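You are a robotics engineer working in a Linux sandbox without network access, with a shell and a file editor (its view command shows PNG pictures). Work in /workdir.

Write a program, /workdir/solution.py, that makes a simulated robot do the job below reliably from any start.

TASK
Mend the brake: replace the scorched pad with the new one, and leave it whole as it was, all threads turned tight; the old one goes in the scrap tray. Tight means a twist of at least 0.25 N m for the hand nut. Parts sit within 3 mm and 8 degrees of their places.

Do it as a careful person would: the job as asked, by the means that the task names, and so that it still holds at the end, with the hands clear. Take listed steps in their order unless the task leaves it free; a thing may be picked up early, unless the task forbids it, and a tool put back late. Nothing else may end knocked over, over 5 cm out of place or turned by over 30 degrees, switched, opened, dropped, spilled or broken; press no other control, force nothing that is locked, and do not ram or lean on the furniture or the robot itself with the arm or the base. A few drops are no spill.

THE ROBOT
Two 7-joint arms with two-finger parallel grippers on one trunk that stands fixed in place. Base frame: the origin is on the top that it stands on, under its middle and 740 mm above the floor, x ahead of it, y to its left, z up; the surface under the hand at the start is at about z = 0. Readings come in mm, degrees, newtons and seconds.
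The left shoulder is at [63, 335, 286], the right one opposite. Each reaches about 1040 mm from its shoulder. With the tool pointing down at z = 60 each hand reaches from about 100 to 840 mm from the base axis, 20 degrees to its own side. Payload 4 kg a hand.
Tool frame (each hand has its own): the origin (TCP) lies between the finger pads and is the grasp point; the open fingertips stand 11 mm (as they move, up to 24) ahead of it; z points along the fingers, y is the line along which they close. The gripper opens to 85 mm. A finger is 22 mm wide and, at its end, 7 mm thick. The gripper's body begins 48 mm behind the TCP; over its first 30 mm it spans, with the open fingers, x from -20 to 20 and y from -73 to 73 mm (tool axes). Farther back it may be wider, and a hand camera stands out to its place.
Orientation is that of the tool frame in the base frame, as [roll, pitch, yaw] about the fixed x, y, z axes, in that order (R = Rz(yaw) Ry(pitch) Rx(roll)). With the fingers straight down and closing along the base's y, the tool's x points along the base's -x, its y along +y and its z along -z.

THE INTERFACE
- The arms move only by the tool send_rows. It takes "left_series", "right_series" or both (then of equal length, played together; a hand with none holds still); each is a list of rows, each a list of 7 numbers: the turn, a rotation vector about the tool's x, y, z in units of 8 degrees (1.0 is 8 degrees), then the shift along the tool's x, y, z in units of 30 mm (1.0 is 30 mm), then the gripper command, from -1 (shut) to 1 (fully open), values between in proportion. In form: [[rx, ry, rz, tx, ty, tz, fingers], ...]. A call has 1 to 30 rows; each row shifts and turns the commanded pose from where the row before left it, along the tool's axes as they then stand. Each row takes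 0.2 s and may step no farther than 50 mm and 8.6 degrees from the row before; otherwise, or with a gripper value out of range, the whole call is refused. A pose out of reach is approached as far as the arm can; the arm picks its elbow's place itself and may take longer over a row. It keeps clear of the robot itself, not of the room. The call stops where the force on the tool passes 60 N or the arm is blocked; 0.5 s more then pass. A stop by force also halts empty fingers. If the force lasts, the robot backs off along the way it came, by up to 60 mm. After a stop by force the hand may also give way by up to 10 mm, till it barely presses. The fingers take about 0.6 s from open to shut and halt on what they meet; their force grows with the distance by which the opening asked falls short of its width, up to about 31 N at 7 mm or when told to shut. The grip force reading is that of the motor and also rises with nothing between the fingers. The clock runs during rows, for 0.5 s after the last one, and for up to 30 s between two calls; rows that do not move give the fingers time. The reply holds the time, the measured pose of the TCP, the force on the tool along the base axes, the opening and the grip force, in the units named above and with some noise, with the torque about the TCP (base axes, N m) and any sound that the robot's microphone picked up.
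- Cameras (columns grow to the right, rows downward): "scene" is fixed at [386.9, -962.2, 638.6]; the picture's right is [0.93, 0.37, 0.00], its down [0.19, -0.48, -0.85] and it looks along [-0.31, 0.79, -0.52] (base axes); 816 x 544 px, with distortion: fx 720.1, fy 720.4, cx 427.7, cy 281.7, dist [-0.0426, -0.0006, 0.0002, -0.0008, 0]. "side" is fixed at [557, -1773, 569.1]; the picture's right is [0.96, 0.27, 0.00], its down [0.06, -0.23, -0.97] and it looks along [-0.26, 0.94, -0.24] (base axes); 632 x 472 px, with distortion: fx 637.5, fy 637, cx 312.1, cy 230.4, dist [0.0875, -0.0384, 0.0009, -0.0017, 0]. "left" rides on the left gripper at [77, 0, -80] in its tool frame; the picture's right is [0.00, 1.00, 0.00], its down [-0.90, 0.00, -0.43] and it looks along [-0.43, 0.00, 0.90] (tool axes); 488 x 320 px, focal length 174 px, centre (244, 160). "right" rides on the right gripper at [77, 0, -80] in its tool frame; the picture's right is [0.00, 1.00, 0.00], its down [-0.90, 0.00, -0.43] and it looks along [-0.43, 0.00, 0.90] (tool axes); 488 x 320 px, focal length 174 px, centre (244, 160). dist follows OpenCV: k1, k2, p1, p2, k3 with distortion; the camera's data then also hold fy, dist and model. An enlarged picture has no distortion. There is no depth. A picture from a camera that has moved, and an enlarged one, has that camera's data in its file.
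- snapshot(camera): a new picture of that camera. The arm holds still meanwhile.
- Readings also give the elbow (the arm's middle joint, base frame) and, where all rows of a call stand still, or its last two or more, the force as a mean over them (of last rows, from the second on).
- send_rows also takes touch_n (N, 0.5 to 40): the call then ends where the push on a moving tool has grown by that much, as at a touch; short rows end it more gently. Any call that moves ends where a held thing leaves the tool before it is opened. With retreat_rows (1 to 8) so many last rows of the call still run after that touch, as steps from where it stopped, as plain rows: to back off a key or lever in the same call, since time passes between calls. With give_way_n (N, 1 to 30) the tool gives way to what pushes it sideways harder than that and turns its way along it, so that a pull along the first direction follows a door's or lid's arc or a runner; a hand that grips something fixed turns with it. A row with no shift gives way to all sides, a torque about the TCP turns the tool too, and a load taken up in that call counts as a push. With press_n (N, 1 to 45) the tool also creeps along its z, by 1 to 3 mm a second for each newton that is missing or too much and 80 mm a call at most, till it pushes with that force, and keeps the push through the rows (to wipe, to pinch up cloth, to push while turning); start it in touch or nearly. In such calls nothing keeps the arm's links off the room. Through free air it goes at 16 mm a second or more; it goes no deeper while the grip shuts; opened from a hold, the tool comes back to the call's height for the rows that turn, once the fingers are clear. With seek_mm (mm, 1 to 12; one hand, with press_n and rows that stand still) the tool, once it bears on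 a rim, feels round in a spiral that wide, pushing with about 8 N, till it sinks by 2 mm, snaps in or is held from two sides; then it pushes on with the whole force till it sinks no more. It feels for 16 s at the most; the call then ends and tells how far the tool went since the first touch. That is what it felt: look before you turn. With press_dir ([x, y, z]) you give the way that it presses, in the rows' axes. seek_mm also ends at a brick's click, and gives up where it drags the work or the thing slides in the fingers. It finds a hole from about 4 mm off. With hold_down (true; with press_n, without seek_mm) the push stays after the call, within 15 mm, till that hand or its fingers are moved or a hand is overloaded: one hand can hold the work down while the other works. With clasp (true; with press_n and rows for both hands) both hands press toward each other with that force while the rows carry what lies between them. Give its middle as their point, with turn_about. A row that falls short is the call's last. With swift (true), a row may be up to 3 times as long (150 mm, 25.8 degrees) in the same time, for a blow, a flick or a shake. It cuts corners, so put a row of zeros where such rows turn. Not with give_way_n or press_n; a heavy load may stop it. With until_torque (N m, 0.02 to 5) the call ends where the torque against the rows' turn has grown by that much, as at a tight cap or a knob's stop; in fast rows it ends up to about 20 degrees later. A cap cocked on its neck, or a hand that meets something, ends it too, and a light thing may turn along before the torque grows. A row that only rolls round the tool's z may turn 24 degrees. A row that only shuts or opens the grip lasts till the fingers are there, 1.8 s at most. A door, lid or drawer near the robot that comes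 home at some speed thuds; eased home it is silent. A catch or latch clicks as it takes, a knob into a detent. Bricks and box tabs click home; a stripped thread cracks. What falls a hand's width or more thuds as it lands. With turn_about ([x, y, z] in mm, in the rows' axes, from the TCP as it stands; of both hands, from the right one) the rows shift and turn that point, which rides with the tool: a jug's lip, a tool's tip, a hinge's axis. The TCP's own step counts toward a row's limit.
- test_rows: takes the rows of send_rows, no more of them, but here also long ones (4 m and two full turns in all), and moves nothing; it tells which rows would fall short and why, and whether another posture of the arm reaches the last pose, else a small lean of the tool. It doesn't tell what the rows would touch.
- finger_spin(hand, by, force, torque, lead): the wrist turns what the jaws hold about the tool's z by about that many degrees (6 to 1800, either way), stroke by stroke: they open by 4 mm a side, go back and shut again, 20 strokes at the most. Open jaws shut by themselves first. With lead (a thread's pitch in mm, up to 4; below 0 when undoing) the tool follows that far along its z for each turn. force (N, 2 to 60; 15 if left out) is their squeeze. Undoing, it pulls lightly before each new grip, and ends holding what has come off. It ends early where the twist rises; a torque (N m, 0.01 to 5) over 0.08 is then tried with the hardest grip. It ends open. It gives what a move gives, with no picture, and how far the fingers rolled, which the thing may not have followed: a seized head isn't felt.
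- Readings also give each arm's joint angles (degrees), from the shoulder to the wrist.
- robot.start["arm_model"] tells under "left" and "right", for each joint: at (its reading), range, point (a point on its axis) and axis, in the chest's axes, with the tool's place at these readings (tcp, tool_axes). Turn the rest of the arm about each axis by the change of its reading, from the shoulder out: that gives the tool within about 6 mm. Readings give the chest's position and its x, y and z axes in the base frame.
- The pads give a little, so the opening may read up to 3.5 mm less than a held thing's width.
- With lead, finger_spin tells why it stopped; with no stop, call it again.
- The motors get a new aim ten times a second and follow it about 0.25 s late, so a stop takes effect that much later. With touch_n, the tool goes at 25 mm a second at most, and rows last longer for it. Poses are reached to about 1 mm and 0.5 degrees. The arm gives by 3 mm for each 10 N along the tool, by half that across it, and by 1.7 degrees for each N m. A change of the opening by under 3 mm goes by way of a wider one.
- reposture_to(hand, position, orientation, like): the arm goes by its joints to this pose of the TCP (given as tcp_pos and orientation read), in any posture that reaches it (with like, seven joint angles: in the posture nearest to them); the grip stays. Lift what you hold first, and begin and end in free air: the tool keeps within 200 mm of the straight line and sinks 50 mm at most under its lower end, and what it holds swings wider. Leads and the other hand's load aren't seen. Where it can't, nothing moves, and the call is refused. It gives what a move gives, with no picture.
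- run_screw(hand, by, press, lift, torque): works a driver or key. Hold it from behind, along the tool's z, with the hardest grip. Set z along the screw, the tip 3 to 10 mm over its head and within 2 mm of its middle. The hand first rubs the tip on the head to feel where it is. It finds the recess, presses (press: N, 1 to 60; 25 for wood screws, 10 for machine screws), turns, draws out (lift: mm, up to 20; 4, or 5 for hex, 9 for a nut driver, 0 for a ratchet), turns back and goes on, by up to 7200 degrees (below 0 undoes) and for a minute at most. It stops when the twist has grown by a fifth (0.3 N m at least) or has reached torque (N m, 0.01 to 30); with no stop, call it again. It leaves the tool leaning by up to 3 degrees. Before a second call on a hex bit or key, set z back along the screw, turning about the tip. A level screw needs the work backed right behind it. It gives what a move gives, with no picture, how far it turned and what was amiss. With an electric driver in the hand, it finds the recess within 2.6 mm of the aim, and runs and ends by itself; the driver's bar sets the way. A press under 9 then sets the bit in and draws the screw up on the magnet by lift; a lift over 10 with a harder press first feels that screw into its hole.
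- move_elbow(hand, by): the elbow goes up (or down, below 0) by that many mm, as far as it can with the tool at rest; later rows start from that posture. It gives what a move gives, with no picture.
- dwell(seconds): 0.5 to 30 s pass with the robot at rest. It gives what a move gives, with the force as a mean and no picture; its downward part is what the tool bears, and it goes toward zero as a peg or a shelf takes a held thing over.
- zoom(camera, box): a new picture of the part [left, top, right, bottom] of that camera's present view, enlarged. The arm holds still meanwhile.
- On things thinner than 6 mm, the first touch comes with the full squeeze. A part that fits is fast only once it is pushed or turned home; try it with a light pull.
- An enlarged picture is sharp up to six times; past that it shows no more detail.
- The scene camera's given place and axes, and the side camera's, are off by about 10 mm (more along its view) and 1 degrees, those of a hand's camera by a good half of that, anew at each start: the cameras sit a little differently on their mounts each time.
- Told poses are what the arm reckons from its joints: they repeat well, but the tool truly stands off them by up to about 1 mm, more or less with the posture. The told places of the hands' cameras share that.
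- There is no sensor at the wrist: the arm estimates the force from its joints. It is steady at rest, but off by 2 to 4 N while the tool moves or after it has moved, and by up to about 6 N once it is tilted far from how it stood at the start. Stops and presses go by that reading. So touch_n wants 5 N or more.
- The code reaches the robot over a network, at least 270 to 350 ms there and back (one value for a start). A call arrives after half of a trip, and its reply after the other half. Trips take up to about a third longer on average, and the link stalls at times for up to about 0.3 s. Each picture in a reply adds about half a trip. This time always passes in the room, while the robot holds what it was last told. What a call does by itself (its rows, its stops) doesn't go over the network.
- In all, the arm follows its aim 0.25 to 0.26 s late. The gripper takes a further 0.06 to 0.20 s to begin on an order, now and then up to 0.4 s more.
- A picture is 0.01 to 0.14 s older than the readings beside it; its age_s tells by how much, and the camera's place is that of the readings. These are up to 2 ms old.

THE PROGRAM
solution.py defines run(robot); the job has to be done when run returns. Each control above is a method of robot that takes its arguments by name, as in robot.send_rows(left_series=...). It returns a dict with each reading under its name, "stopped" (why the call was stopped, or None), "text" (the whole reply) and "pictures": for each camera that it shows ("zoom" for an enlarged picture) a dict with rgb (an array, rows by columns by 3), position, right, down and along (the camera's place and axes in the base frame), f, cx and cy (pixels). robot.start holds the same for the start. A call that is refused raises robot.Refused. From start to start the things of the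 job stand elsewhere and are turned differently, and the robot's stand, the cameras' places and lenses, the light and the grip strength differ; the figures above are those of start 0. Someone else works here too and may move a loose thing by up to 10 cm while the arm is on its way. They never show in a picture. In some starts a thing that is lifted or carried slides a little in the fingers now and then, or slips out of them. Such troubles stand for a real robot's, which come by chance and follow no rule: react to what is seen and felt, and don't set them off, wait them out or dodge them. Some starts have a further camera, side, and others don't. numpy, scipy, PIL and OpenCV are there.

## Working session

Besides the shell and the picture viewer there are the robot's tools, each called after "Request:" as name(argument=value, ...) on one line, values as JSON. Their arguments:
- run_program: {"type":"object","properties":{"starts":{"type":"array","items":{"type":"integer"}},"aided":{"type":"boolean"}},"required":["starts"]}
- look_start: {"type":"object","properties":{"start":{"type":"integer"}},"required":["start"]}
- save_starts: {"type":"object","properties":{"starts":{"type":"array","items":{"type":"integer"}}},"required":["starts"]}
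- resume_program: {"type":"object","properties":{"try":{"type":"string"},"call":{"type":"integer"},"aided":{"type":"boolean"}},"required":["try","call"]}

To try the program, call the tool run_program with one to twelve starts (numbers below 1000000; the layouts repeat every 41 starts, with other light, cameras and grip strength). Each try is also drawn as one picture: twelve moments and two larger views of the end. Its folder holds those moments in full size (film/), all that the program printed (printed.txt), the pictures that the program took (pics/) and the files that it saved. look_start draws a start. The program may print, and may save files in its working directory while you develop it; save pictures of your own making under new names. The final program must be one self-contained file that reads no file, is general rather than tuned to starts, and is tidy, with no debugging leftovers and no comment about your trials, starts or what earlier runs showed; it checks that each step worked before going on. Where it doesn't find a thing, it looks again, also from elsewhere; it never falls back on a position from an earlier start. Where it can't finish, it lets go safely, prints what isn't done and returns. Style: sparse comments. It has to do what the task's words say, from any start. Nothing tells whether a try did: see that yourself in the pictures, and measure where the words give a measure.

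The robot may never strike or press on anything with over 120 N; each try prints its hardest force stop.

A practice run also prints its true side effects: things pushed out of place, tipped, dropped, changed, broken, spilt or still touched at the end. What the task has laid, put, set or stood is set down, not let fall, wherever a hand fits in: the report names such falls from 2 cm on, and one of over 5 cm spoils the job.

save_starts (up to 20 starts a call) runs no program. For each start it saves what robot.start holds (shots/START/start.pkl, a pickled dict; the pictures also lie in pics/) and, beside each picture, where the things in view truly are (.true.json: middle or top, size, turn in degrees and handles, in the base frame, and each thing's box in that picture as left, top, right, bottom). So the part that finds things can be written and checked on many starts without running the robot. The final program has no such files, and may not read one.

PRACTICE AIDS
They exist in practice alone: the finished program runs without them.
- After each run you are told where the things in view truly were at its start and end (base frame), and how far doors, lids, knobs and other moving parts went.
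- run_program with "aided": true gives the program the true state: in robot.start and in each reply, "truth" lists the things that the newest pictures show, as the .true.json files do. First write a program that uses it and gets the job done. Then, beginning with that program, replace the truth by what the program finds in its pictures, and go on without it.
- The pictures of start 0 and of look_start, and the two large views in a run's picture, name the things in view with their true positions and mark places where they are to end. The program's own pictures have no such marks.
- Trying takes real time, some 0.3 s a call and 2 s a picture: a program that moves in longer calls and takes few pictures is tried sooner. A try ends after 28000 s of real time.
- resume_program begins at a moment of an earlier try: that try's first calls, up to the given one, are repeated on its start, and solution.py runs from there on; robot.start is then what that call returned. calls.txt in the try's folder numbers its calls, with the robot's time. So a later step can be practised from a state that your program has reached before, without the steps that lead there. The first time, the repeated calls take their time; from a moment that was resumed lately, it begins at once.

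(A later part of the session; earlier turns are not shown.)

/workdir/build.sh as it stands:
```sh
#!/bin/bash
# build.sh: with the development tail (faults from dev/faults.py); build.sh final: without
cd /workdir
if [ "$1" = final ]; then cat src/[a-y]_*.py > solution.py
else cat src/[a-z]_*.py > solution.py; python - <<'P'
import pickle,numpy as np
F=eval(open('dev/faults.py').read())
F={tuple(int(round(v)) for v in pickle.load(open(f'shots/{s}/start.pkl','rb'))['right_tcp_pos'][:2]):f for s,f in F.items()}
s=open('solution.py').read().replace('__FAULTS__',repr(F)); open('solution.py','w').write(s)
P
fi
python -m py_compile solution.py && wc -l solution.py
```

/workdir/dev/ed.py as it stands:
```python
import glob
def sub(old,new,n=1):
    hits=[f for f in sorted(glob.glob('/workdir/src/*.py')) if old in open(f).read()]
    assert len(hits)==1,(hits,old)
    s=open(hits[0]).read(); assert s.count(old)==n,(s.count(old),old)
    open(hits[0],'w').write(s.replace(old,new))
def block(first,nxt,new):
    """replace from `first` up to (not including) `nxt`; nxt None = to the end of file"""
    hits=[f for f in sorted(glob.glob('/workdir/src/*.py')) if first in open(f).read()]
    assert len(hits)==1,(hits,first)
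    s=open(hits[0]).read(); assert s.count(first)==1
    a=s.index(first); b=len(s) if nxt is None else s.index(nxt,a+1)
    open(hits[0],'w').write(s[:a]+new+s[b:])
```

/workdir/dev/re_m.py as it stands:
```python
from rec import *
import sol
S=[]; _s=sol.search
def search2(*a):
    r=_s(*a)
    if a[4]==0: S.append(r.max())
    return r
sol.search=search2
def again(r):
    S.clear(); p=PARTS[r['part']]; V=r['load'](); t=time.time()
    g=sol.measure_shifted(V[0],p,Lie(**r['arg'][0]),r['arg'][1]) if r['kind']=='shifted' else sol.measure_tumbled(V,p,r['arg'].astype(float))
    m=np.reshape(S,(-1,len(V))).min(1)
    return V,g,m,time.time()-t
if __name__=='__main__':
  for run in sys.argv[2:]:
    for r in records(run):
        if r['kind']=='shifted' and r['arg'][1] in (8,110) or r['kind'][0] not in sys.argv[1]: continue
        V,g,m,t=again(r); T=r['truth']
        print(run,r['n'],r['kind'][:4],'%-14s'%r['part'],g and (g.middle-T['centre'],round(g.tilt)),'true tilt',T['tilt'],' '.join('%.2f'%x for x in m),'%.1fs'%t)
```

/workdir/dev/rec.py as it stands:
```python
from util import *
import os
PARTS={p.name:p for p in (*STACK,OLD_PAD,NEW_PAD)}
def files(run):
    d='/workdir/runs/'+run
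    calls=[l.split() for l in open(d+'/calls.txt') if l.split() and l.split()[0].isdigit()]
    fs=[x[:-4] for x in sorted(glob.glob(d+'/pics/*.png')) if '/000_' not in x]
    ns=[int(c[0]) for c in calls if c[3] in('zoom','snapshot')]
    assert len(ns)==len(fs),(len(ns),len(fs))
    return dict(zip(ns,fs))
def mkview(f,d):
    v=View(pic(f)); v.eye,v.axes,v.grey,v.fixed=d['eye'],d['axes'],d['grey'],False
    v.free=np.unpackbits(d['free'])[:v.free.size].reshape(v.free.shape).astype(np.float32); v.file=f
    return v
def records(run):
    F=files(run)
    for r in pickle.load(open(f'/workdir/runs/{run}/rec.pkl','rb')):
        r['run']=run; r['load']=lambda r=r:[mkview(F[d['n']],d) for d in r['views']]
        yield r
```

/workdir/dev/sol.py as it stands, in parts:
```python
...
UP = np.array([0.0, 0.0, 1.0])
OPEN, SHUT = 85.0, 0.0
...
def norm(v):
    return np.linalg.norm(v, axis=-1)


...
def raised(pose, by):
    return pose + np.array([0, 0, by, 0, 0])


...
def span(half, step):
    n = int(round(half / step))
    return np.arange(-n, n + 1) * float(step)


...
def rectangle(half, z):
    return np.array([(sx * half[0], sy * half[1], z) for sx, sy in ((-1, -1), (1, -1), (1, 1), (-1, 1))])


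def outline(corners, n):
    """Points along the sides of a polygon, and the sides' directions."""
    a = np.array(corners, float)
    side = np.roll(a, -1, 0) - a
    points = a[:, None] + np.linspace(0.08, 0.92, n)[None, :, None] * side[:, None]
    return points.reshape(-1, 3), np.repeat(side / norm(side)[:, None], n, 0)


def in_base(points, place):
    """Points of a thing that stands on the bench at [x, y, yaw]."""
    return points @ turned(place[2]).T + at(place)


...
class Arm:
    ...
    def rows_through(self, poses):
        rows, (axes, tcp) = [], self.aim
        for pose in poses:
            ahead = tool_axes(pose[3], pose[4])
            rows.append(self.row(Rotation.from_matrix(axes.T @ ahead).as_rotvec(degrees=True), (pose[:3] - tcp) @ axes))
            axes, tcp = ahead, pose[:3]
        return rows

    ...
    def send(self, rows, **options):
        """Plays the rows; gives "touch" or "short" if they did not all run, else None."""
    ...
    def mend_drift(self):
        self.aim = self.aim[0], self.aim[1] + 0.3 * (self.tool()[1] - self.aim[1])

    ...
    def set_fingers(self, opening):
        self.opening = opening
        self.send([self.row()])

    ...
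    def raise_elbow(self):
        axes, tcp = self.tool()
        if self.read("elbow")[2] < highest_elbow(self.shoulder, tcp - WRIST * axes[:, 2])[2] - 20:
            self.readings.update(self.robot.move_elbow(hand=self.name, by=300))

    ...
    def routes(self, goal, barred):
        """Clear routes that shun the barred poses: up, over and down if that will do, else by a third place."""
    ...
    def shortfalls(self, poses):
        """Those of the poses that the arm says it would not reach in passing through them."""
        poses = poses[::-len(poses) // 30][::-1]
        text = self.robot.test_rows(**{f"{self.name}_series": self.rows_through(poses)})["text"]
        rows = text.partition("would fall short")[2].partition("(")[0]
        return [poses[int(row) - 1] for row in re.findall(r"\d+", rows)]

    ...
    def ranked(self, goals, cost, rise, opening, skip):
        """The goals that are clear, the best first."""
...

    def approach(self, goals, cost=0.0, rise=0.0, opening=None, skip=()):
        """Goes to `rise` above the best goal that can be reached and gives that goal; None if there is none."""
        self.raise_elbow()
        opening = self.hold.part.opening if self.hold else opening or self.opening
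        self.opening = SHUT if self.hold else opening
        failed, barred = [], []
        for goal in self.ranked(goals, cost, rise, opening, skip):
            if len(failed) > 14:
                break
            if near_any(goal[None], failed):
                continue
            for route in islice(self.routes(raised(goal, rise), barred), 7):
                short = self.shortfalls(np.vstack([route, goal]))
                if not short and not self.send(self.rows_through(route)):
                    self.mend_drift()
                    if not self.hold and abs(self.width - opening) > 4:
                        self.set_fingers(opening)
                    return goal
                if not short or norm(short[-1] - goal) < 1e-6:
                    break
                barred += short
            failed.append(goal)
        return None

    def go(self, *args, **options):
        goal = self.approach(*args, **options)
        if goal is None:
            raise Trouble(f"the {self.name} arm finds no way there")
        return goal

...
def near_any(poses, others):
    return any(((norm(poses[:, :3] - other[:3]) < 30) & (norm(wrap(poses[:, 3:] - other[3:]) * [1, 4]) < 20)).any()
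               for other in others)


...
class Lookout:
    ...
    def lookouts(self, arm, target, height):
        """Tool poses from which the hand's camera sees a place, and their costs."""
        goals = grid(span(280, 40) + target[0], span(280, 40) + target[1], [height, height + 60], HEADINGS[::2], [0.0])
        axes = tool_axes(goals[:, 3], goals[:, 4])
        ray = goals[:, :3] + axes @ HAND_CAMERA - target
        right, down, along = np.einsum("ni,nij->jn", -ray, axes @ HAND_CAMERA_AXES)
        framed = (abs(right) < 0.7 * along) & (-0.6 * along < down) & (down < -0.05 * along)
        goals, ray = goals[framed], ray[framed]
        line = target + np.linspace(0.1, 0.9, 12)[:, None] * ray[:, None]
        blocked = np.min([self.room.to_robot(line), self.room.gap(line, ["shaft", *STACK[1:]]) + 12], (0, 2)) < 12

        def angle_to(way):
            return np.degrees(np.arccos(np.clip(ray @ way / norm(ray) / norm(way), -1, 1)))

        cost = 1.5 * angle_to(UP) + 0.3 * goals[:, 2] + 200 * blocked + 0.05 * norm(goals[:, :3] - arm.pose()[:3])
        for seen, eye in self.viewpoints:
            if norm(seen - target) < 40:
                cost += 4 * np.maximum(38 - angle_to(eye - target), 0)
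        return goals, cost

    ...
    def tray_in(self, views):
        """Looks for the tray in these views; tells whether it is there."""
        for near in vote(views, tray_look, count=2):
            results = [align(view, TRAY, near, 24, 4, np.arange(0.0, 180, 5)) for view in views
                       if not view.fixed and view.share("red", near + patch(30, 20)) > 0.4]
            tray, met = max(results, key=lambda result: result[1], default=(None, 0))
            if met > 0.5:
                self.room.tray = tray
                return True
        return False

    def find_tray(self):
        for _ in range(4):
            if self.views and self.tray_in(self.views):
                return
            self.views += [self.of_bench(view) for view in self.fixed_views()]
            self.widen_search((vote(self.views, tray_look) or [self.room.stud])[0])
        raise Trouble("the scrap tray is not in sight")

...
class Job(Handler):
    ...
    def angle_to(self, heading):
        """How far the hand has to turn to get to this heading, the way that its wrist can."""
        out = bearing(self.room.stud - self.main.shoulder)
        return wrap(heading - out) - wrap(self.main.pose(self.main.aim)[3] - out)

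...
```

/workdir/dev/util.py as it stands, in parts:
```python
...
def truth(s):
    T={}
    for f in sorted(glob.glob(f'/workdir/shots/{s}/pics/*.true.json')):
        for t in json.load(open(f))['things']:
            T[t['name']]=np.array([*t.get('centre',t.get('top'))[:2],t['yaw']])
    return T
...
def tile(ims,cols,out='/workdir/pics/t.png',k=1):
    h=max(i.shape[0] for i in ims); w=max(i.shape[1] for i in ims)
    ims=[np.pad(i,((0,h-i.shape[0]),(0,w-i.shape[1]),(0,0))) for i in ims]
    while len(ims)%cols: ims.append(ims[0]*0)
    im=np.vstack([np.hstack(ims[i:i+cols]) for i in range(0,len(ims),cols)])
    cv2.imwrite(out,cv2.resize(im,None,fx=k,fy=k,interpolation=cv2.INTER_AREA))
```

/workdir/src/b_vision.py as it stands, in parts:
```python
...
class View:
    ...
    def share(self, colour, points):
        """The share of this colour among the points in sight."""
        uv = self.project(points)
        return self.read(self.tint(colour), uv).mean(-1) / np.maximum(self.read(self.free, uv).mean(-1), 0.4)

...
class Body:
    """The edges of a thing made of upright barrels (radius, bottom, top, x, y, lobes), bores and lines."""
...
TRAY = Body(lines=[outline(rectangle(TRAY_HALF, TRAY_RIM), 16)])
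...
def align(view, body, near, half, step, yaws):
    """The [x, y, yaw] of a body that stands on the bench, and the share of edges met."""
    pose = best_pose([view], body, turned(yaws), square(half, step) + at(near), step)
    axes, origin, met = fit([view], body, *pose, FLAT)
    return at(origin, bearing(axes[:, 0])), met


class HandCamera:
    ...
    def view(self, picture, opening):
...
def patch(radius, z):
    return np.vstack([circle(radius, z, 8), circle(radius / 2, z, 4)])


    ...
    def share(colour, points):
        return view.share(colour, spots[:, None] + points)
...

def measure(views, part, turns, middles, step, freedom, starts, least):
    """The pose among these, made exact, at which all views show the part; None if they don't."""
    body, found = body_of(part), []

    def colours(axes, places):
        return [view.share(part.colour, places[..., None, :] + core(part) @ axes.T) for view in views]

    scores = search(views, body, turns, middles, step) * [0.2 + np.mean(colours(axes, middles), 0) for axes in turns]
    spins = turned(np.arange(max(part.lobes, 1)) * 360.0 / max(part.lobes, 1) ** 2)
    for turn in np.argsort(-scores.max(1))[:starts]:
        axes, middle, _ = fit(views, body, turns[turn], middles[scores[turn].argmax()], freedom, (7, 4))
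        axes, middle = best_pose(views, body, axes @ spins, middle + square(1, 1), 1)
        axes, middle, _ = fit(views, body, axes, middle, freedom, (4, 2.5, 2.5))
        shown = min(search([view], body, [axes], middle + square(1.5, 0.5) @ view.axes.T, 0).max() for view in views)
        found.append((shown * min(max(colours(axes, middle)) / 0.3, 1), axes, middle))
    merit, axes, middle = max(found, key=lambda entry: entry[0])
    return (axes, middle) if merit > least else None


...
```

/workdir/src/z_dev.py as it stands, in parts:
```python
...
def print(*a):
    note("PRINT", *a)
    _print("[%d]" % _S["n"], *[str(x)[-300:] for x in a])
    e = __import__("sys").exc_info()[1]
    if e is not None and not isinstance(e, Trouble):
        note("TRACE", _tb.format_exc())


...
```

```bash
cd /workdir; grep -h "MOVED\|DROP\|TRACE" runs/015_*/log.txt; for a in "1 150 182" "1 258 280" "11 240 264" "28 128 142" "7 180 205" "5 84 108"; do set -- $a; echo "== $a"; dev/L 015_start$1 $2 $3 200 | grep -v "^\[[0-9 ]*\] \(send\|move\)"; done
```

```text
[157 357] MOVED new pad [343.0, -233.0, 10.0] [391.0, -243.0, 10.0] last seen 156
[158 357] MOVED new pad [391.0, -243.0, 10.0] [403.0, -245.0, 10.0] last seen 157
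[87 209] DROP thrust collar [391.9  47.8  59.6]
[148 326] MOVED thrust collar [412.0, 273.0, 5.0] [484.0, 335.0, 5.0] last seen 147
== 1 150 182
[151 337] shifted new pad [ 343.4 -232. 10. ] 20 -> [ 341.9 -232.4 10. ] tilt 0/0 met 0.58 true ([343.0, -233.0, 10.0], 0, -162.0)
[157 357] MOVED new pad [343.0, -233.0, 10.0] [391.0, -243.0, 10.0] last seen 156
[158 357] MOVED new pad [391.0, -243.0, 10.0] [403.0, -245.0, 10.0] last seen 157
[158 357] shifted new pad [ 341.9 -232.4 10. ] 12.00 -> None met 0.10 true ([403.0, -245.0, 10.0], 0, -161.0)
[158 357] PRINT Setback: the new pad is not where it should be.
[161 360] vote 1 [array([ 402., -246.]), array([ 144., -306.])]
[167 366] tumbled new pad 4903 -> [ 402.8 -245.8 12.2] tilt 0/0 met 0.67 0.64 0.67 0.64 0.67 0.64 0.67 0.64 0.67 0.64 0.67 0.64 true ([403.0, -245.0, 10.0], 0, -161.0)
[170 370] shifted new pad [ 402.8 -245.8 10. ] 12.00 -> [ 402.8 -244.7 10. ] tilt 0/0 met 0.70 true ([403.0, -245.0, 10.0], 0, -161.0)
[172 375] felt 34.13 -0.23 None None
[173 376] HOLD left new pad [ 0.6 0. 24.3] -0.00 28.00
[177 385] felt 50.30 5.80 new pad [ 200.6 -325. 31.8]
[180 388] shifted new pad [ 200.1 -325.3 32. ] 12.00 -> [ 200.5 -325.5 32. ] tilt 0/0 met 0.69 true ([201.0, -326.0, 32.0], 0, -142.0)
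[180 388] STEP put_in pressure plate
== 1 258 280
[259 591] shifted hand nut [ 211.8 -282.9 102. ] 12.00 -> [ 211.8 -282.7 102. ] tilt 0/0 met 0.66 true ([212.0, -283.0, 102.0], 0, 105.0)
[259 591] STEP check_tray
[262 594] vote 1 [array([ 342., -360.]), array([ 330., -432.])]
[262 594] align [ 343. -366.8 51.5] 0.63
[263 594] shifted scorched pad [ 341.7 -359. 14. ] 12.00 -> None met 0.82 true ([342.0, -360.0, 14.0], 0, -4.0)
[263 594] PRINT Setback: the scorched pad is not where it should be.
[268 602] vote 3 [array([ 348., -366.]), array([ 300., -312.])]
[274 611] tumbled scorched pad 5997 -> [ 342.6 -360.2 15.3] tilt 0/0 met 0.80 0.78 0.81 0.78 0.80 0.78 0.80 0.78 0.80 0.78 0.80 0.78 true ([342.0, -360.0, 14.0], 0, -4.0)
[277 615] vote 1 [array([ 342., -360.]), array([ 318., -426.])]
[277 615] align [ 343.3 -366.7 51.7] 0.59
[278 615] shifted scorched pad [ 342.6 -360.2 14. ] 12.00 -> None met 0.84 true ([342.0, -360.0, 14.0], 0, -4.0)
[278 615] STEP let_go
[280 618] PRINT The brake is mended.
== 11 240 264
[240 543] fing l 0 {'by': 540, 'force': 40, 'torque': 0.6, 'lead': 1.5} [177.3, -247.0, 116.9] [-179.9 0. -10.6] F [1.8, -0.9, 1.6] w 60.80 ['fingers rolled: 1.0', 'strokes: 2', 'stopped: the twist at
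[242 545] shifted hand nut [ 177.1 -246.8 102. ] 12.00 -> [ 177.7 -246.8 102. ] tilt 0/0 met 0.63 true ([177.0, -248.0, 102.0], 0, -10.0)
[242 545] STEP check_tray
[245 548] vote 1 [array([ 312., -366.]), array([ 318., -438.])]
[245 548] align [ 309.3 -364.9 24.6] 0.50
[246 548] shifted scorched pad [ 307.9 -365.3 14. ] 12.00 -> None met 0.78 true ([308.0, -366.0, 14.0], 0, -161.0)
[246 548] PRINT Setback: the scorched pad is not where it should be.
[251 555] vote 3 [array([ 312., -372.]), array([ 246., -336.])]
[258 566] tumbled scorched pad 5985 -> [ 307.8 -364.7 14.6] tilt 0/0 met 0.78 0.80 0.78 0.80 0.79 0.80 0.78 0.80 0.79 0.80 0.78 0.80 true ([308.0, -366.0, 14.0], 0, -161.0)
[261 572] vote 1 [array([ 312., -366.]), array([ 270., -426.])]
[261 572] align [ 309.2 -364.6 24.7] 0.49
[261 572] align [ 258. -402.2 109.4] 0.43
[262 572] shifted scorched pad [ 307.8 -364.7 14. ] 12.00 -> None met 0.81 true ([308.0, -366.0, 14.0], 0, -161.0)
[262 572] STEP let_go
[264 575] PRINT The brake is mended.
== 28 128 142
[128 289] shifted scorched pad [111. 150.8 14. ] 20 -> [111.2 151. 14. ] tilt 0/0 met 0.79 true ([111.0, 151.0, 14.0], 0, -139.0)
[128 289] STEP put_in new pad
[131 293] shifted new pad [ 3. 123.7 10. ] 12.00 -> [ 2.3 123.1 10. ] tilt 0/0 met 0.63 true ([2.0, 123.0, 10.0], 0, -84.0)
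[133 297] felt 34.13 -0.13 None None
[134 298] HOLD right new pad [-0. 0. 24.3] 0.00 27.60
[136 301] test: right hand would fall short: row 13, 14, 15, 16 (row 13: the arm would meet the other arm; short by 8.0 mm and 0.0 degrees; another posture of the arm reaches the last po
[136 301] PRINT Setback: the right arm finds no way there.
[139 310] felt 24.30 10.00 new pad [342.5 232.9 10. ]
[142 312] shifted new pad [342.5 232.9 10. ] 20 -> [342.2 232.7 10. ] tilt 0/0 met 0.70 true ([342.0, 233.0, 10.0], 0, -114.0)
== 7 180 205
[182 391] shifted brake spring [210.9 283.4 73. ] 12.00 -> [210.2 283.5 73. ] tilt 0/0 met 0.58 true ([212.0, 283.0, 73.0], 0, -136.0)
[182 391] STEP put_in thrust collar
[185 395] shifted thrust collar [411.3 273.3 5. ] 12.00 -> None met 0.07 true ([484.0, 335.0, 5.0], 0, -156.0)
[185 395] PRINT Setback: the thrust collar is not where it should be.
[188 400] vote 1 [array([486., 336.])]
[194 408] tumbled thrust collar 4876 -> [484.2 338.2 5.7] tilt 0/0 met 0.85 0.73 0.85 0.73 0.84 0.73 0.85 0.73 0.84 0.73 0.85 0.73 true ([484.0, 335.0, 5.0], 0, -156.0)
[197 414] shifted thrust collar [484.2 338.2 5. ] 12.00 -> [482.9 335.9 5. ] tilt 0/0 met 0.74 true ([484.0, 335.0, 5.0], 0, -156.0)
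[199 419] felt 25.67 0.13 None None
[200 421] HOLD right thrust collar [ 0.9 -0. 22.2] 18.00 40.00
[204 431] felt 15.89 9.91 thrust collar [400.8 284.3 4.9]
== 5 84 108
[87 209] DROP thrust collar [391.9 47.8 59.6]
[88 210] PRINT Setback: the thrust collar slipped out of the fingers.
[91 214] vote 1 [array([348., 48.])]
[97 224] tumbled thrust collar 8118 -> [344.7 45.4 7.2] tilt 0/0 met 0.85 0.66 0.85 0.71 0.85 0.66 0.85 0.71 0.84 0.67 0.86 0.69 true ([345.0, 46.0, 5.0], 180, -166.0)
[97 224] STEP take_off brake spring
[100 237] felt 89.64 -0.94 None None
[101 239] HOLD left brake spring [ 0.2 -0. 16.2] -0.00 34.70
[105 249] felt 16.20 9.70 brake spring [ 132.6 -151.7 9.7]
[108 252] shifted brake spring [ 132.6 -151.7 10. ] 20 -> [ 132.6 -151.3 10. ] tilt 0/0 met 0.66 true ([132.0, -153.0, 10.0], 0, -56.0)
[108 252] STEP take_off pressure plate
```

```bash
cd /workdir && grep -h "room\|centred" runs/015_*/log.txt | grep -v STEP | cut -c1-150; cd dev; python re_m.py s $(cd ../runs; ls -d 015_*) | awk '{print}' | python -c "
import sys,re,collections
D=collections.defaultdict(list)
for l in sys.stdin:
    w=l.split(); name=' '.join(w[3:5]); D[name].append((float(w[-2]),w[0][9:]+':'+w[1]))
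for k,v in D.items():
    v.sort(); print(k,len(v),v[:7])
"
```

```text
[24 32] room [ 104.6 -177.   -45.5] leaflet [325.7  -1.8 -40. ] reach [590.4 396.5 587.8 232.1]
[39 72] centred [ 106.  -177.2  -45.5] [-6.3  1.6 13.8] ([106.0, -177.0, 102.0], 0, -45.0)
[24 31] room [ 209.9 -283.9  -45.4] leaflet [411.6 -87.  -28.7] reach [590.3 470.6 587.5 232.2]
[41 70] centred [ 211.8 -282.9  -45.4] [-4.1 -3.4  4.8] ([212.0, -283.0, 102.0], 0, -45.0)
[24 32] room [ 177.9 -246.5  -45.3] leaflet [ 421.2 -114.8  -57.8] reach [579.3 405.1 537.9 229.4]
[40 69] centred [ 177.1 -246.8  -45.3] [-3.1 -4.5 -6. ] ([177.0, -248.0, 102.0], 0, -45.0)
[24 30] room [148.6 149.  -89.9] leaflet [475.5 196.7 -76.4] reach [590.  469.8 586.  229.8]
[39 62] centred [148.7 149.4 -89.9] [-3.  -6.5  4. ] ([150.0, 150.0, 102.0], 0, -90.0)
[25 35] room [ 214.2 -281.9  -45.3] leaflet [393.3 -44.9 -44.2] reach [589.4 394.7 588.5 230.5]
[41 62] centred [ 213.  -282.8  -45.3] [  2.4   0.6 -11.5] ([212.0, -283.0, 102.0], 0, -45.0)
[24 33] room [ 210.6  283.5 -135.2] leaflet [ 487.8  147.4 -128.5] reach [584.  412.2 590.7 232.1]
[40 70] centred [ 212.   283.  -135.2] [-3.8  0.9  2. ] ([212.0, 283.0, 102.0], 0, -135.0)
[24 33] room [ 213.6 -280.6  -45.6] leaflet [ 341.9 -121.7  -36.9] reach [588.5 464.9 588.5 237.3]
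[39 62] centred [ 212.6 -282.1  -45.6] [-1.7  0.5  2.9] ([212.0, -283.0, 102.0], 0, -45.0)
[24 35] room [210.6 284.7 225. ] leaflet [ 464.9   91.6 -147.5] reach [586.1 456.2 587.1 231.4]
[39 67] centred [210.9 283.4 225. ] [  0.4   3.9 -13.9] ([212.0, 283.0, 102.0], 0, -135.0)
hand nut 40 [(0.58, '13:38'), (0.6, '1:38'), (0.6, '1:41'), (0.6, '28:197'), (0.61, '11:36'), (0.61, '13:206'), (0.61, '13:41')]
thrust collar 28 [(0.07, '7:185'), (0.63, '12:179'), (0.65, '1:95'), (0.66, '0:191'), (0.66, '0:96'), (0.66, '12:90'), (0.66, '13:203')]
brake spring 24 [(0.56, '0:188'), (0.56, '1:206'), (0.57, '11:186'), (0.57, '12:166'), (0.57, '13:190'), (0.58, '7:182'), (0.59, '28:181')]
pressure plate 24 [(0.51, '0:175'), (0.51, '13:177'), (0.53, '5:176'), (0.55, '7:169'), (0.57, '12:153'), (0.57, '1:117'), (0.57, '5:166')]
scorched pad 18 [(0.71, '12:127'), (0.73, '11:133'), (0.75, '13:132'), (0.76, '1:135'), (0.76, '7:264'), (0.77, '0:251'), (0.77, '28:238')]
new pad 31 [(0.1, '1:158'), (0.42, '0:161'), (0.46, '28:155'), (0.47, '11:160'), (0.5, '7:156'), (0.57, '1:141'), (0.58, '1:151')]
```

```bash
cd /workdir && dev/L 015_start28 105 156 200 | grep -v "shifted" | cut -c1-190; cd dev; python - <<'P'
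from rec import *
ims=[]
for run,ns in (('015_start1',(262,263)),('015_start11',(245,246))):
    F=files(run)
    for n in ns: ims.append(cv2.imread(F[n]+'.png'))
tile(ims,2,k=1.3)
P
```

```text
[105 245] send r 20 {'touch_n': 8.0} [212.4, 282.8, 70.9] [179.9 -0.1 74.6] F [-0.8, 0.2, 0.6] w 53.60 
[105 245] felt 72.31 -1.41 None None
[106 247] send r 1 [212.4, 283.0, 71.4] [-180. -0.2 74.6] F [-1.0, 0.3, 0.3] w 37.20 
[106 247] HOLD right pressure plate [-0.2 -0. 18.9] 0.00 37.20
[107 251] send r 16 {'touch_n': 22} [211.6, 283.0, 147.9] [-180. -0.2 74.6] F [-0.6, 1.1, -5.5] w 37.20 
[109 255] send r 11 [170.8, 3.6, 65.9] [-180. -0.2 74.6] F [-1.2, 0.0, -3.6] w 37.20 
[110 258] send r 12 {'touch_n': 7} [171.6, 4.4, 29.0] [-180. -0.2 74.6] F [-0.5, 1.5, -2.7] w 37.20 ["stopped in row 11 (right hand): touch
[110 258] felt 19.40 9.60 pressure plate [171.6 4.3 10.1]
[111 260] send r 1 [171.5, 4.2, 29.1] [-180. -0.2 74.6] F [-1.5, 1.4, 1.2] w 52.80 
[112 261] send r 3 [171.6, 3.7, 68.1] [180. -0.3 74.6] F [-0.6, 0.7, 1.8] w 52.80 
[113 261] STEP find_scorched_pad
[115 265] send r 9 [212.1, 203.6, 164.5] [-179.9 0.3 89.9] F [-0.2, 0.6, 1.0] w 52.80 
[116 265] align [211.9 283.5 45. ] 0.88
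[116 265] STEP scrap
[118 270] send r 19 [169.8, 294.4, 94.1] [180. 0.1 -11.3] F [-0.3, 1.1, 0.8] w 38.80 
[119 273] send r 10 {'touch_n': 8.0} [170.0, 293.7, 55.7] [180. 0.1 -11.3] F [0.2, 1.0, 0.8] w 38.80 
[119 273] felt 56.13 -0.43 None None
[120 275] send r 1 [170.3, 293.8, 56.4] [-179.9 0.1 -11.3] F [-0.2, 0.3, 1.3] w 27.20 
[120 275] HOLD right scorched pad [-0.9 -0. 24.4] 0.00 27.20
[121 277] send r 8 {'touch_n': 22} [170.1, 294.6, 94.8] [-179.9 0.1 -11.3] F [-0.9, -0.3, 0.8] w 27.20 
[123 280] send r 6 [111.7, 150.4, 106.0] [-179.8 -0.1 -15. ] F [0.1, 0.4, 1.7] w 27.20 
[124 280] vote 1 [array([126., 156.]), array([ 72., 108.])]
[124 280] align [110.8 151.5 43.9] 0.73
[125 286] send r 20 {'touch_n': 7} [111.8, 150.5, 38.5] [-179.8 0. -15. ] F [-0.5, 0.3, 1.7] w 27.20 ["stopped in row 19 (right hand): touch
[125 286] felt 28.40 10.10 scorched pad [111. 150.8 14.1]
[126 287] send r 1 [111.8, 150.5, 38.4] [-179.8 0. -15. ] F [-0.6, 0.5, 1.0] w 39.20 
[127 289] send r 5 [111.1, 150.6, 106.4] [-179.8 0. -15. ] F [-1.4, 1.0, 0.6] w 39.20 
[128 289] STEP put_in new pad
[130 293] send r 9 [2.4, 122.9, 71.3] [179.8 -0.1 44.7] F [-0.1, 0.8, 1.9] w 39.20 
[132 294] send r 1 [2.7, 123.0, 71.8] [179.9 -0.2 44.6] F [0.0, 0.7, 2.0] w 39.20 
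[133 297] send r 10 {'touch_n': 8.0} [1.9, 123.2, 34.0] [179.9 -0.2 44.6] F [-0.2, 0.7, 1.0] w 39.20 
[133 297] felt 34.13 -0.13 None None
[134 298] send r 1 [1.9, 123.4, 34.3] [179.9 -0.2 44.6] F [-0.2, 0.5, 1.3] w 27.60 
[134 298] HOLD right new pad [-0. 0. 24.3] 0.00 27.60
[135 301] send r 8 {'touch_n': 22} [2.3, 123.4, 71.8] [179.9 -0.2 44.5] F [-0.5, 0.3, 0.8] w 27.60 
[136 301] test: right hand would fall short: row 13, 14, 15, 16 (row 13: the arm would meet the other arm; short by 8.0 mm and 0.0 degrees; another posture of the arm reaches the last po
[136 301] PRINT Setback: the right arm finds no way there.
[138 306] send r 13 [342.8, 232.3, 71.9] [-179.8 -0.4 14.6] F [-0.4, 0.1, -0.1] w 27.60 
[139 310] send r 12 {'touch_n': 7} [342.4, 232.8, 34.3] [-179.8 -0.3 14.6] F [1.0, 0.7, 1.8] w 27.60 ["stopped in row 12 (right hand): touch
[139 310] felt 24.30 10.00 new pad [342.5 232.9 10. ]
[140 311] send r 1 [342.7, 231.7, 34.3] [-179.8 0.2 14.6] F [-0.1, 0.5, 1.4] w 39.20 
[141 312] send r 3 [341.6, 231.5, 72.8] [-179.8 0.1 14.7] F [0.5, 0.7, 0.5] w 39.20 
[144 314] send r 2 [342.0, 231.5, 72.6] [-179.8 0.2 14.6] F [-0.1, 0.5, 0.6] w 39.20 
[146 316] send r 1 [342.0, 231.5, 72.6] [-179.8 0.2 14.6] F [-0.1, 0.1, 1.0] w 39.20 
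[147 319] send r 10 {'touch_n': 8.0} [342.1, 232.5, 34.8] [-179.8 0.2 14.6] F [-1.6, 1.3, 0.5] w 39.20 
[147 319] felt 34.13 0.67 None None
[148 321] send r 1 [342.1, 232.4, 34.7] [-179.8 0.2 14.6] F [-1.7, 1.5, 0.8] w 27.60 
[148 321] HOLD right new pad [ 0.2 -0. 24.7] 0.00 27.60
[149 323] send r 8 {'touch_n': 22} [342.1, 232.0, 71.6] [-179.8 0.2 14.6] F [0.2, -0.3, 0.5] w 27.60 
[151 330] send r 26 [169.1, 295.4, 95.1] [179.9 0. -11.3] F [-0.3, 0.8, 1.5] w 27.60 
[152 333] send r 12 {'touch_n': 9} [169.3, 294.9, 56.4] [179.8 0. -11.2] F [-1.3, 0.0, 1.8] w 27.60 ["stopped in row 12 (right hand): touch
[152 333] felt 50.70 5.70 new pad [169.5 294.8 31.7]
[153 335] send r 1 [169.3, 294.9, 56.3] [179.8 0. -11.2] F [-1.1, 0.4, 1.0] w 39.20 
[154 336] send r 3 [169.4, 294.4, 95.7] [-179.9 0. -11.2] F [0.1, -0.1, 0.2] w 39.20 
[155 336] STEP put_in pressure plate
```

View /workdir/pics/t.png

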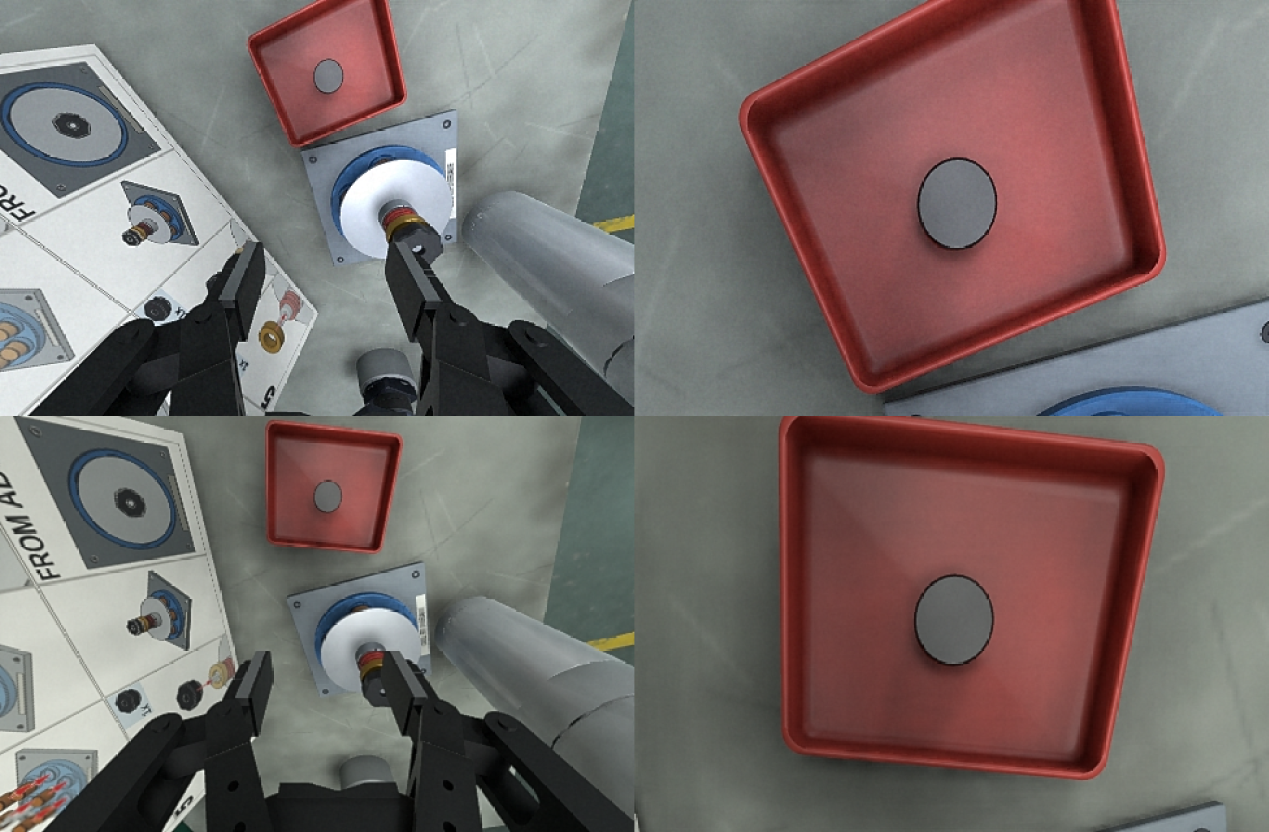

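```bash
cd /workdir/dev && cat > t_tray.py <<'P'
from rec import *
import re
np.set_printoptions(precision=2)
sets=[]
for d in sorted(glob.glob('../runs/015_*')):
    run=os.path.basename(d); s=int(run.split('start')[1]); T=truth(s)['scrap tray']; F=files(run)
    R=list(records(run)); 
    # views of the pad in the tray (zoom) carry the camera pose; the wide view before it has the same pose
    for r in R:
        if r['part']=='scorched pad' and r['kind']=='shifted' and r['arg'][1]==12:
            v=mkview(F[r['n']-1],{**r['views'][0],'free':np.full(488*320//8,255,np.uint8)}); sets.append((v,T))
            sets.append((r['load']()[0],T))
for hx,hy,z in ((60,50,30),(61,51,30),(62,52,30),(63,53,30),(64,54,29),(62,52,28),(63,53,28)):
    b=Body(lines=[outline(rectangle((hx,hy),z),16)]); out=[]
    for v,T in sets:
        p,met=align(v,b,T[:2],8,2,T[2]+span(4,2)); out.append((met,norm(p[:2]-T[:2])))
    out=np.array(out); print(hx,hy,z,'wide',out[::2].mean(0),out[::2,0].min().round(2),'zoom',out[1::2].mean(0))
P
python t_tray.py
```

```text
60 50 30 wide [0.6  2.76] 0.5 zoom [0.89 1.46]
61 51 30 wide [0.59 3.33] 0.38 zoom [0.61 1.74]
62 52 30 wide [0.72 6.36] 0.42 zoom [0.68 5.57]
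63 53 30 wide [0.72 7.94] 0.5 zoom [0.68 6.66]
64 54 29 wide [0.71 8.62] 0.5 zoom [0.65 7.78]
62 52 28 wide [0.69 5.61] 0.44 zoom [0.66 5.33]
63 53 28 wide [0.74 6.94] 0.61 zoom [0.67 6.06]
```

```bash
cd /workdir/dev && python - <<'P'
from ed import *
block('            results = [align(view, TRAY','    def find_tray','''            results = [measure_tray(view, near) for view in views
                       if not view.fixed and view.share("red", near + patch(30, 20)) > 0.4]
            tray, merit = max(results, key=lambda result: result[1], default=(None, 0))
            if merit > 0.3:
                self.room.tray = tray
                return True
        return False

''')
sub('''def measure(views, part''','''def measure_tray(view, near):
    """The tray's [x, y, yaw], and how well it shows there."""
    place, met = align(view, TRAY, near, 24, 4, np.arange(0.0, 180, 5))
    return place, met * view.share("red", in_base(TRAY.points * [0.88, 0.88, 1], place)) ** 3


def measure(views, part''')
sub('''    def colours(axes, places):
        return [view.share(part.colour, places''','''    def shares(axes, places, colour=part.colour):
        return [view.share(colour, places''')
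sub('np.mean(colours(axes, middles), 0)','np.mean(shares(axes, middles), 0)')
sub('''        found.append((shown * min(max(colours(axes, middle)) / 0.3, 1), axes, middle))''',
'''        glare = shares(axes, middle, "steel") if part.colour == "black" else []
        found.append((shown * min(max(shares(axes, middle) + glare) / 0.3, 1), axes, middle))''')
sub('cost = 1.5 * angle_to(UP) + 0.3','cost = 1.5 * abs(angle_to(UP) - 18) + 0.3')
block('    def approach(self, goals','    def go(self','''    def travel(self, goals, rise):
        """Goes to `rise` above the first goal that a route leads to and gives that goal; None if there is none."""
        self.raise_elbow()
        failed, barred = [], []
        for goal in goals:
            if len(failed) > 14 or near_any(goal[None], failed):
                continue
            for route in islice(self.routes(raised(goal, rise), barred), 7):
                short = self.shortfalls(np.vstack([route, goal]))
                if not short and not self.send(self.rows_through(route)):
                    self.mend_drift()
                    return goal
                if not short or norm(short[-1] - goal) < 1e-6:
                    break
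                barred += short
            failed.append(goal)
        return None

    def approach(self, goals, cost=0.0, rise=0.0, opening=None, skip=()):
        """Goes to `rise` above the best goal that can be reached and gives that goal; None if there is none."""
        opening = self.hold.part.opening if self.hold else opening or self.opening
        goals = self.ranked(goals, cost, rise, opening, skip)
        if not len(goals):
            return None
        self.opening = SHUT if self.hold else opening
        goal = self.travel(goals, rise)
        if goal is None and self.travel(goals[:20], rise + 100) is not None:
            goal = self.travel(goals, rise)
        if not self.hold and abs(self.width - opening) > 4:
            self.set_fingers(opening)
        return goal

''')
P
cat > faults.py <<'P'
{2: [("brake spring", 1, 19, 0), ("new pad", 1, 14, 24)],
 3: [("hand nut", 1, 4, 0), ("thrust collar", 2, 22, 0)],
 8: [("pressure plate", 1, 14, 0), ("hand nut", 2, 20, 0)],
 10: [("scorched pad", 1, 8, 0), ("pressure plate", 2, 14, 0)],
 17: [("brake spring", 2, 12, 24), ("hand nut", 2, 10, 32)],
 19: [("pressure plate", 1, 20, 0), ("new pad", 1, 18, 0)],
 21: [("thrust collar", 1, 11, 16), ("scorched pad", 1, 11, 24)],
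 4: [("pressure plate", 2, 24, 0)]}
P
cd .. && grep -n "_fault" -A22 src/z_dev.py | sed -n 1,32p; ./build.sh
```

```text
88:    def _fault(self, kw):
89-        """(part, n-th hold, rows into the carry, lean): opens the fingers for a moment."""
90-        job = _S["job"]
91-        hold = job and job.arm.hold
92-        if not hold or len(kw) > 1:
93-            return kw
94-        (side, rows), = kw.items()
95-        for f in _S["faults"]:
96-            if f[0] == hold.part.name and _S["holds"].count(f[0]) == f[1] and _S["rows"] + len(rows) > f[2]:
97-                _S["faults"].remove(f)
98-                k = max(f[2] - _S["rows"], 0)
99-                note("INJECT", f)
100-                tip = [[0, np.sign(f[3]), 0, 0, 0, 0, -1]] * int(abs(f[3]) / 8)
101-                back = [[0, -np.sign(f[3]), 0, 0, 0, 0, -1]] * len(tip)
102-                loose = [[0, 0, 0, 0, 0, 0, (hold.part.width + 7) / 42.5 - 1]] + [[0] * 6 + [(hold.part.width + 7) / 42.5 - 1]] * 3
103-                for part in (rows[:k], tip, loose, [r[:6] + loose[0][6:] for r in back]):
104-                    if part:
105-                        self._r.send_rows(**{side: part})
106-                        _S["n"] += 1
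107-                return {side: [[0, 0, 0, 0, 0, 0, -1]]}
108-        _S["rows"] += len(rows)
109-        return kw
110-
--
114:                kw = self._fault(kw)
115-            r = getattr(self._r, name)(**kw)
116-            _S["n"] += 1
117-            _S["clock"] = r.get("clock", _S["clock"])
118-            for p in r.get("pictures", {}).values():
119-                p["_n"] = _S["n"]
120-            for t in r.get("truth", []):
121-                if "centre" in t:
1935 solution.py
```

```bash
cd /workdir/dev && cat > faults.py <<'P'
{2: [("brake spring", 1, 2, 0), ("new pad", 1, 5, 24)],
 3: [("hand nut", 1, 1, 0), ("thrust collar", 2, 7, 0)],
 8: [("pressure plate", 1, 0, 0), ("hand nut", 2, 5, 0)],
 10: [("scorched pad", 1, 0, 0), ("pressure plate", 2, 3, 0)],
 17: [("brake spring", 2, 2, 24), ("hand nut", 2, 1, 32)],
 19: [("pressure plate", 1, 6, 0), ("new pad", 1, 9, 0)],
 21: [("thrust collar", 1, 1, 16), ("scorched pad", 1, 2, 24)],
 4: [("hand nut", 1, 3, 24), ("brake spring", 1, 1, 16)]}
P
cd .. && ./build.sh
```

```text
1935 solution.py
```

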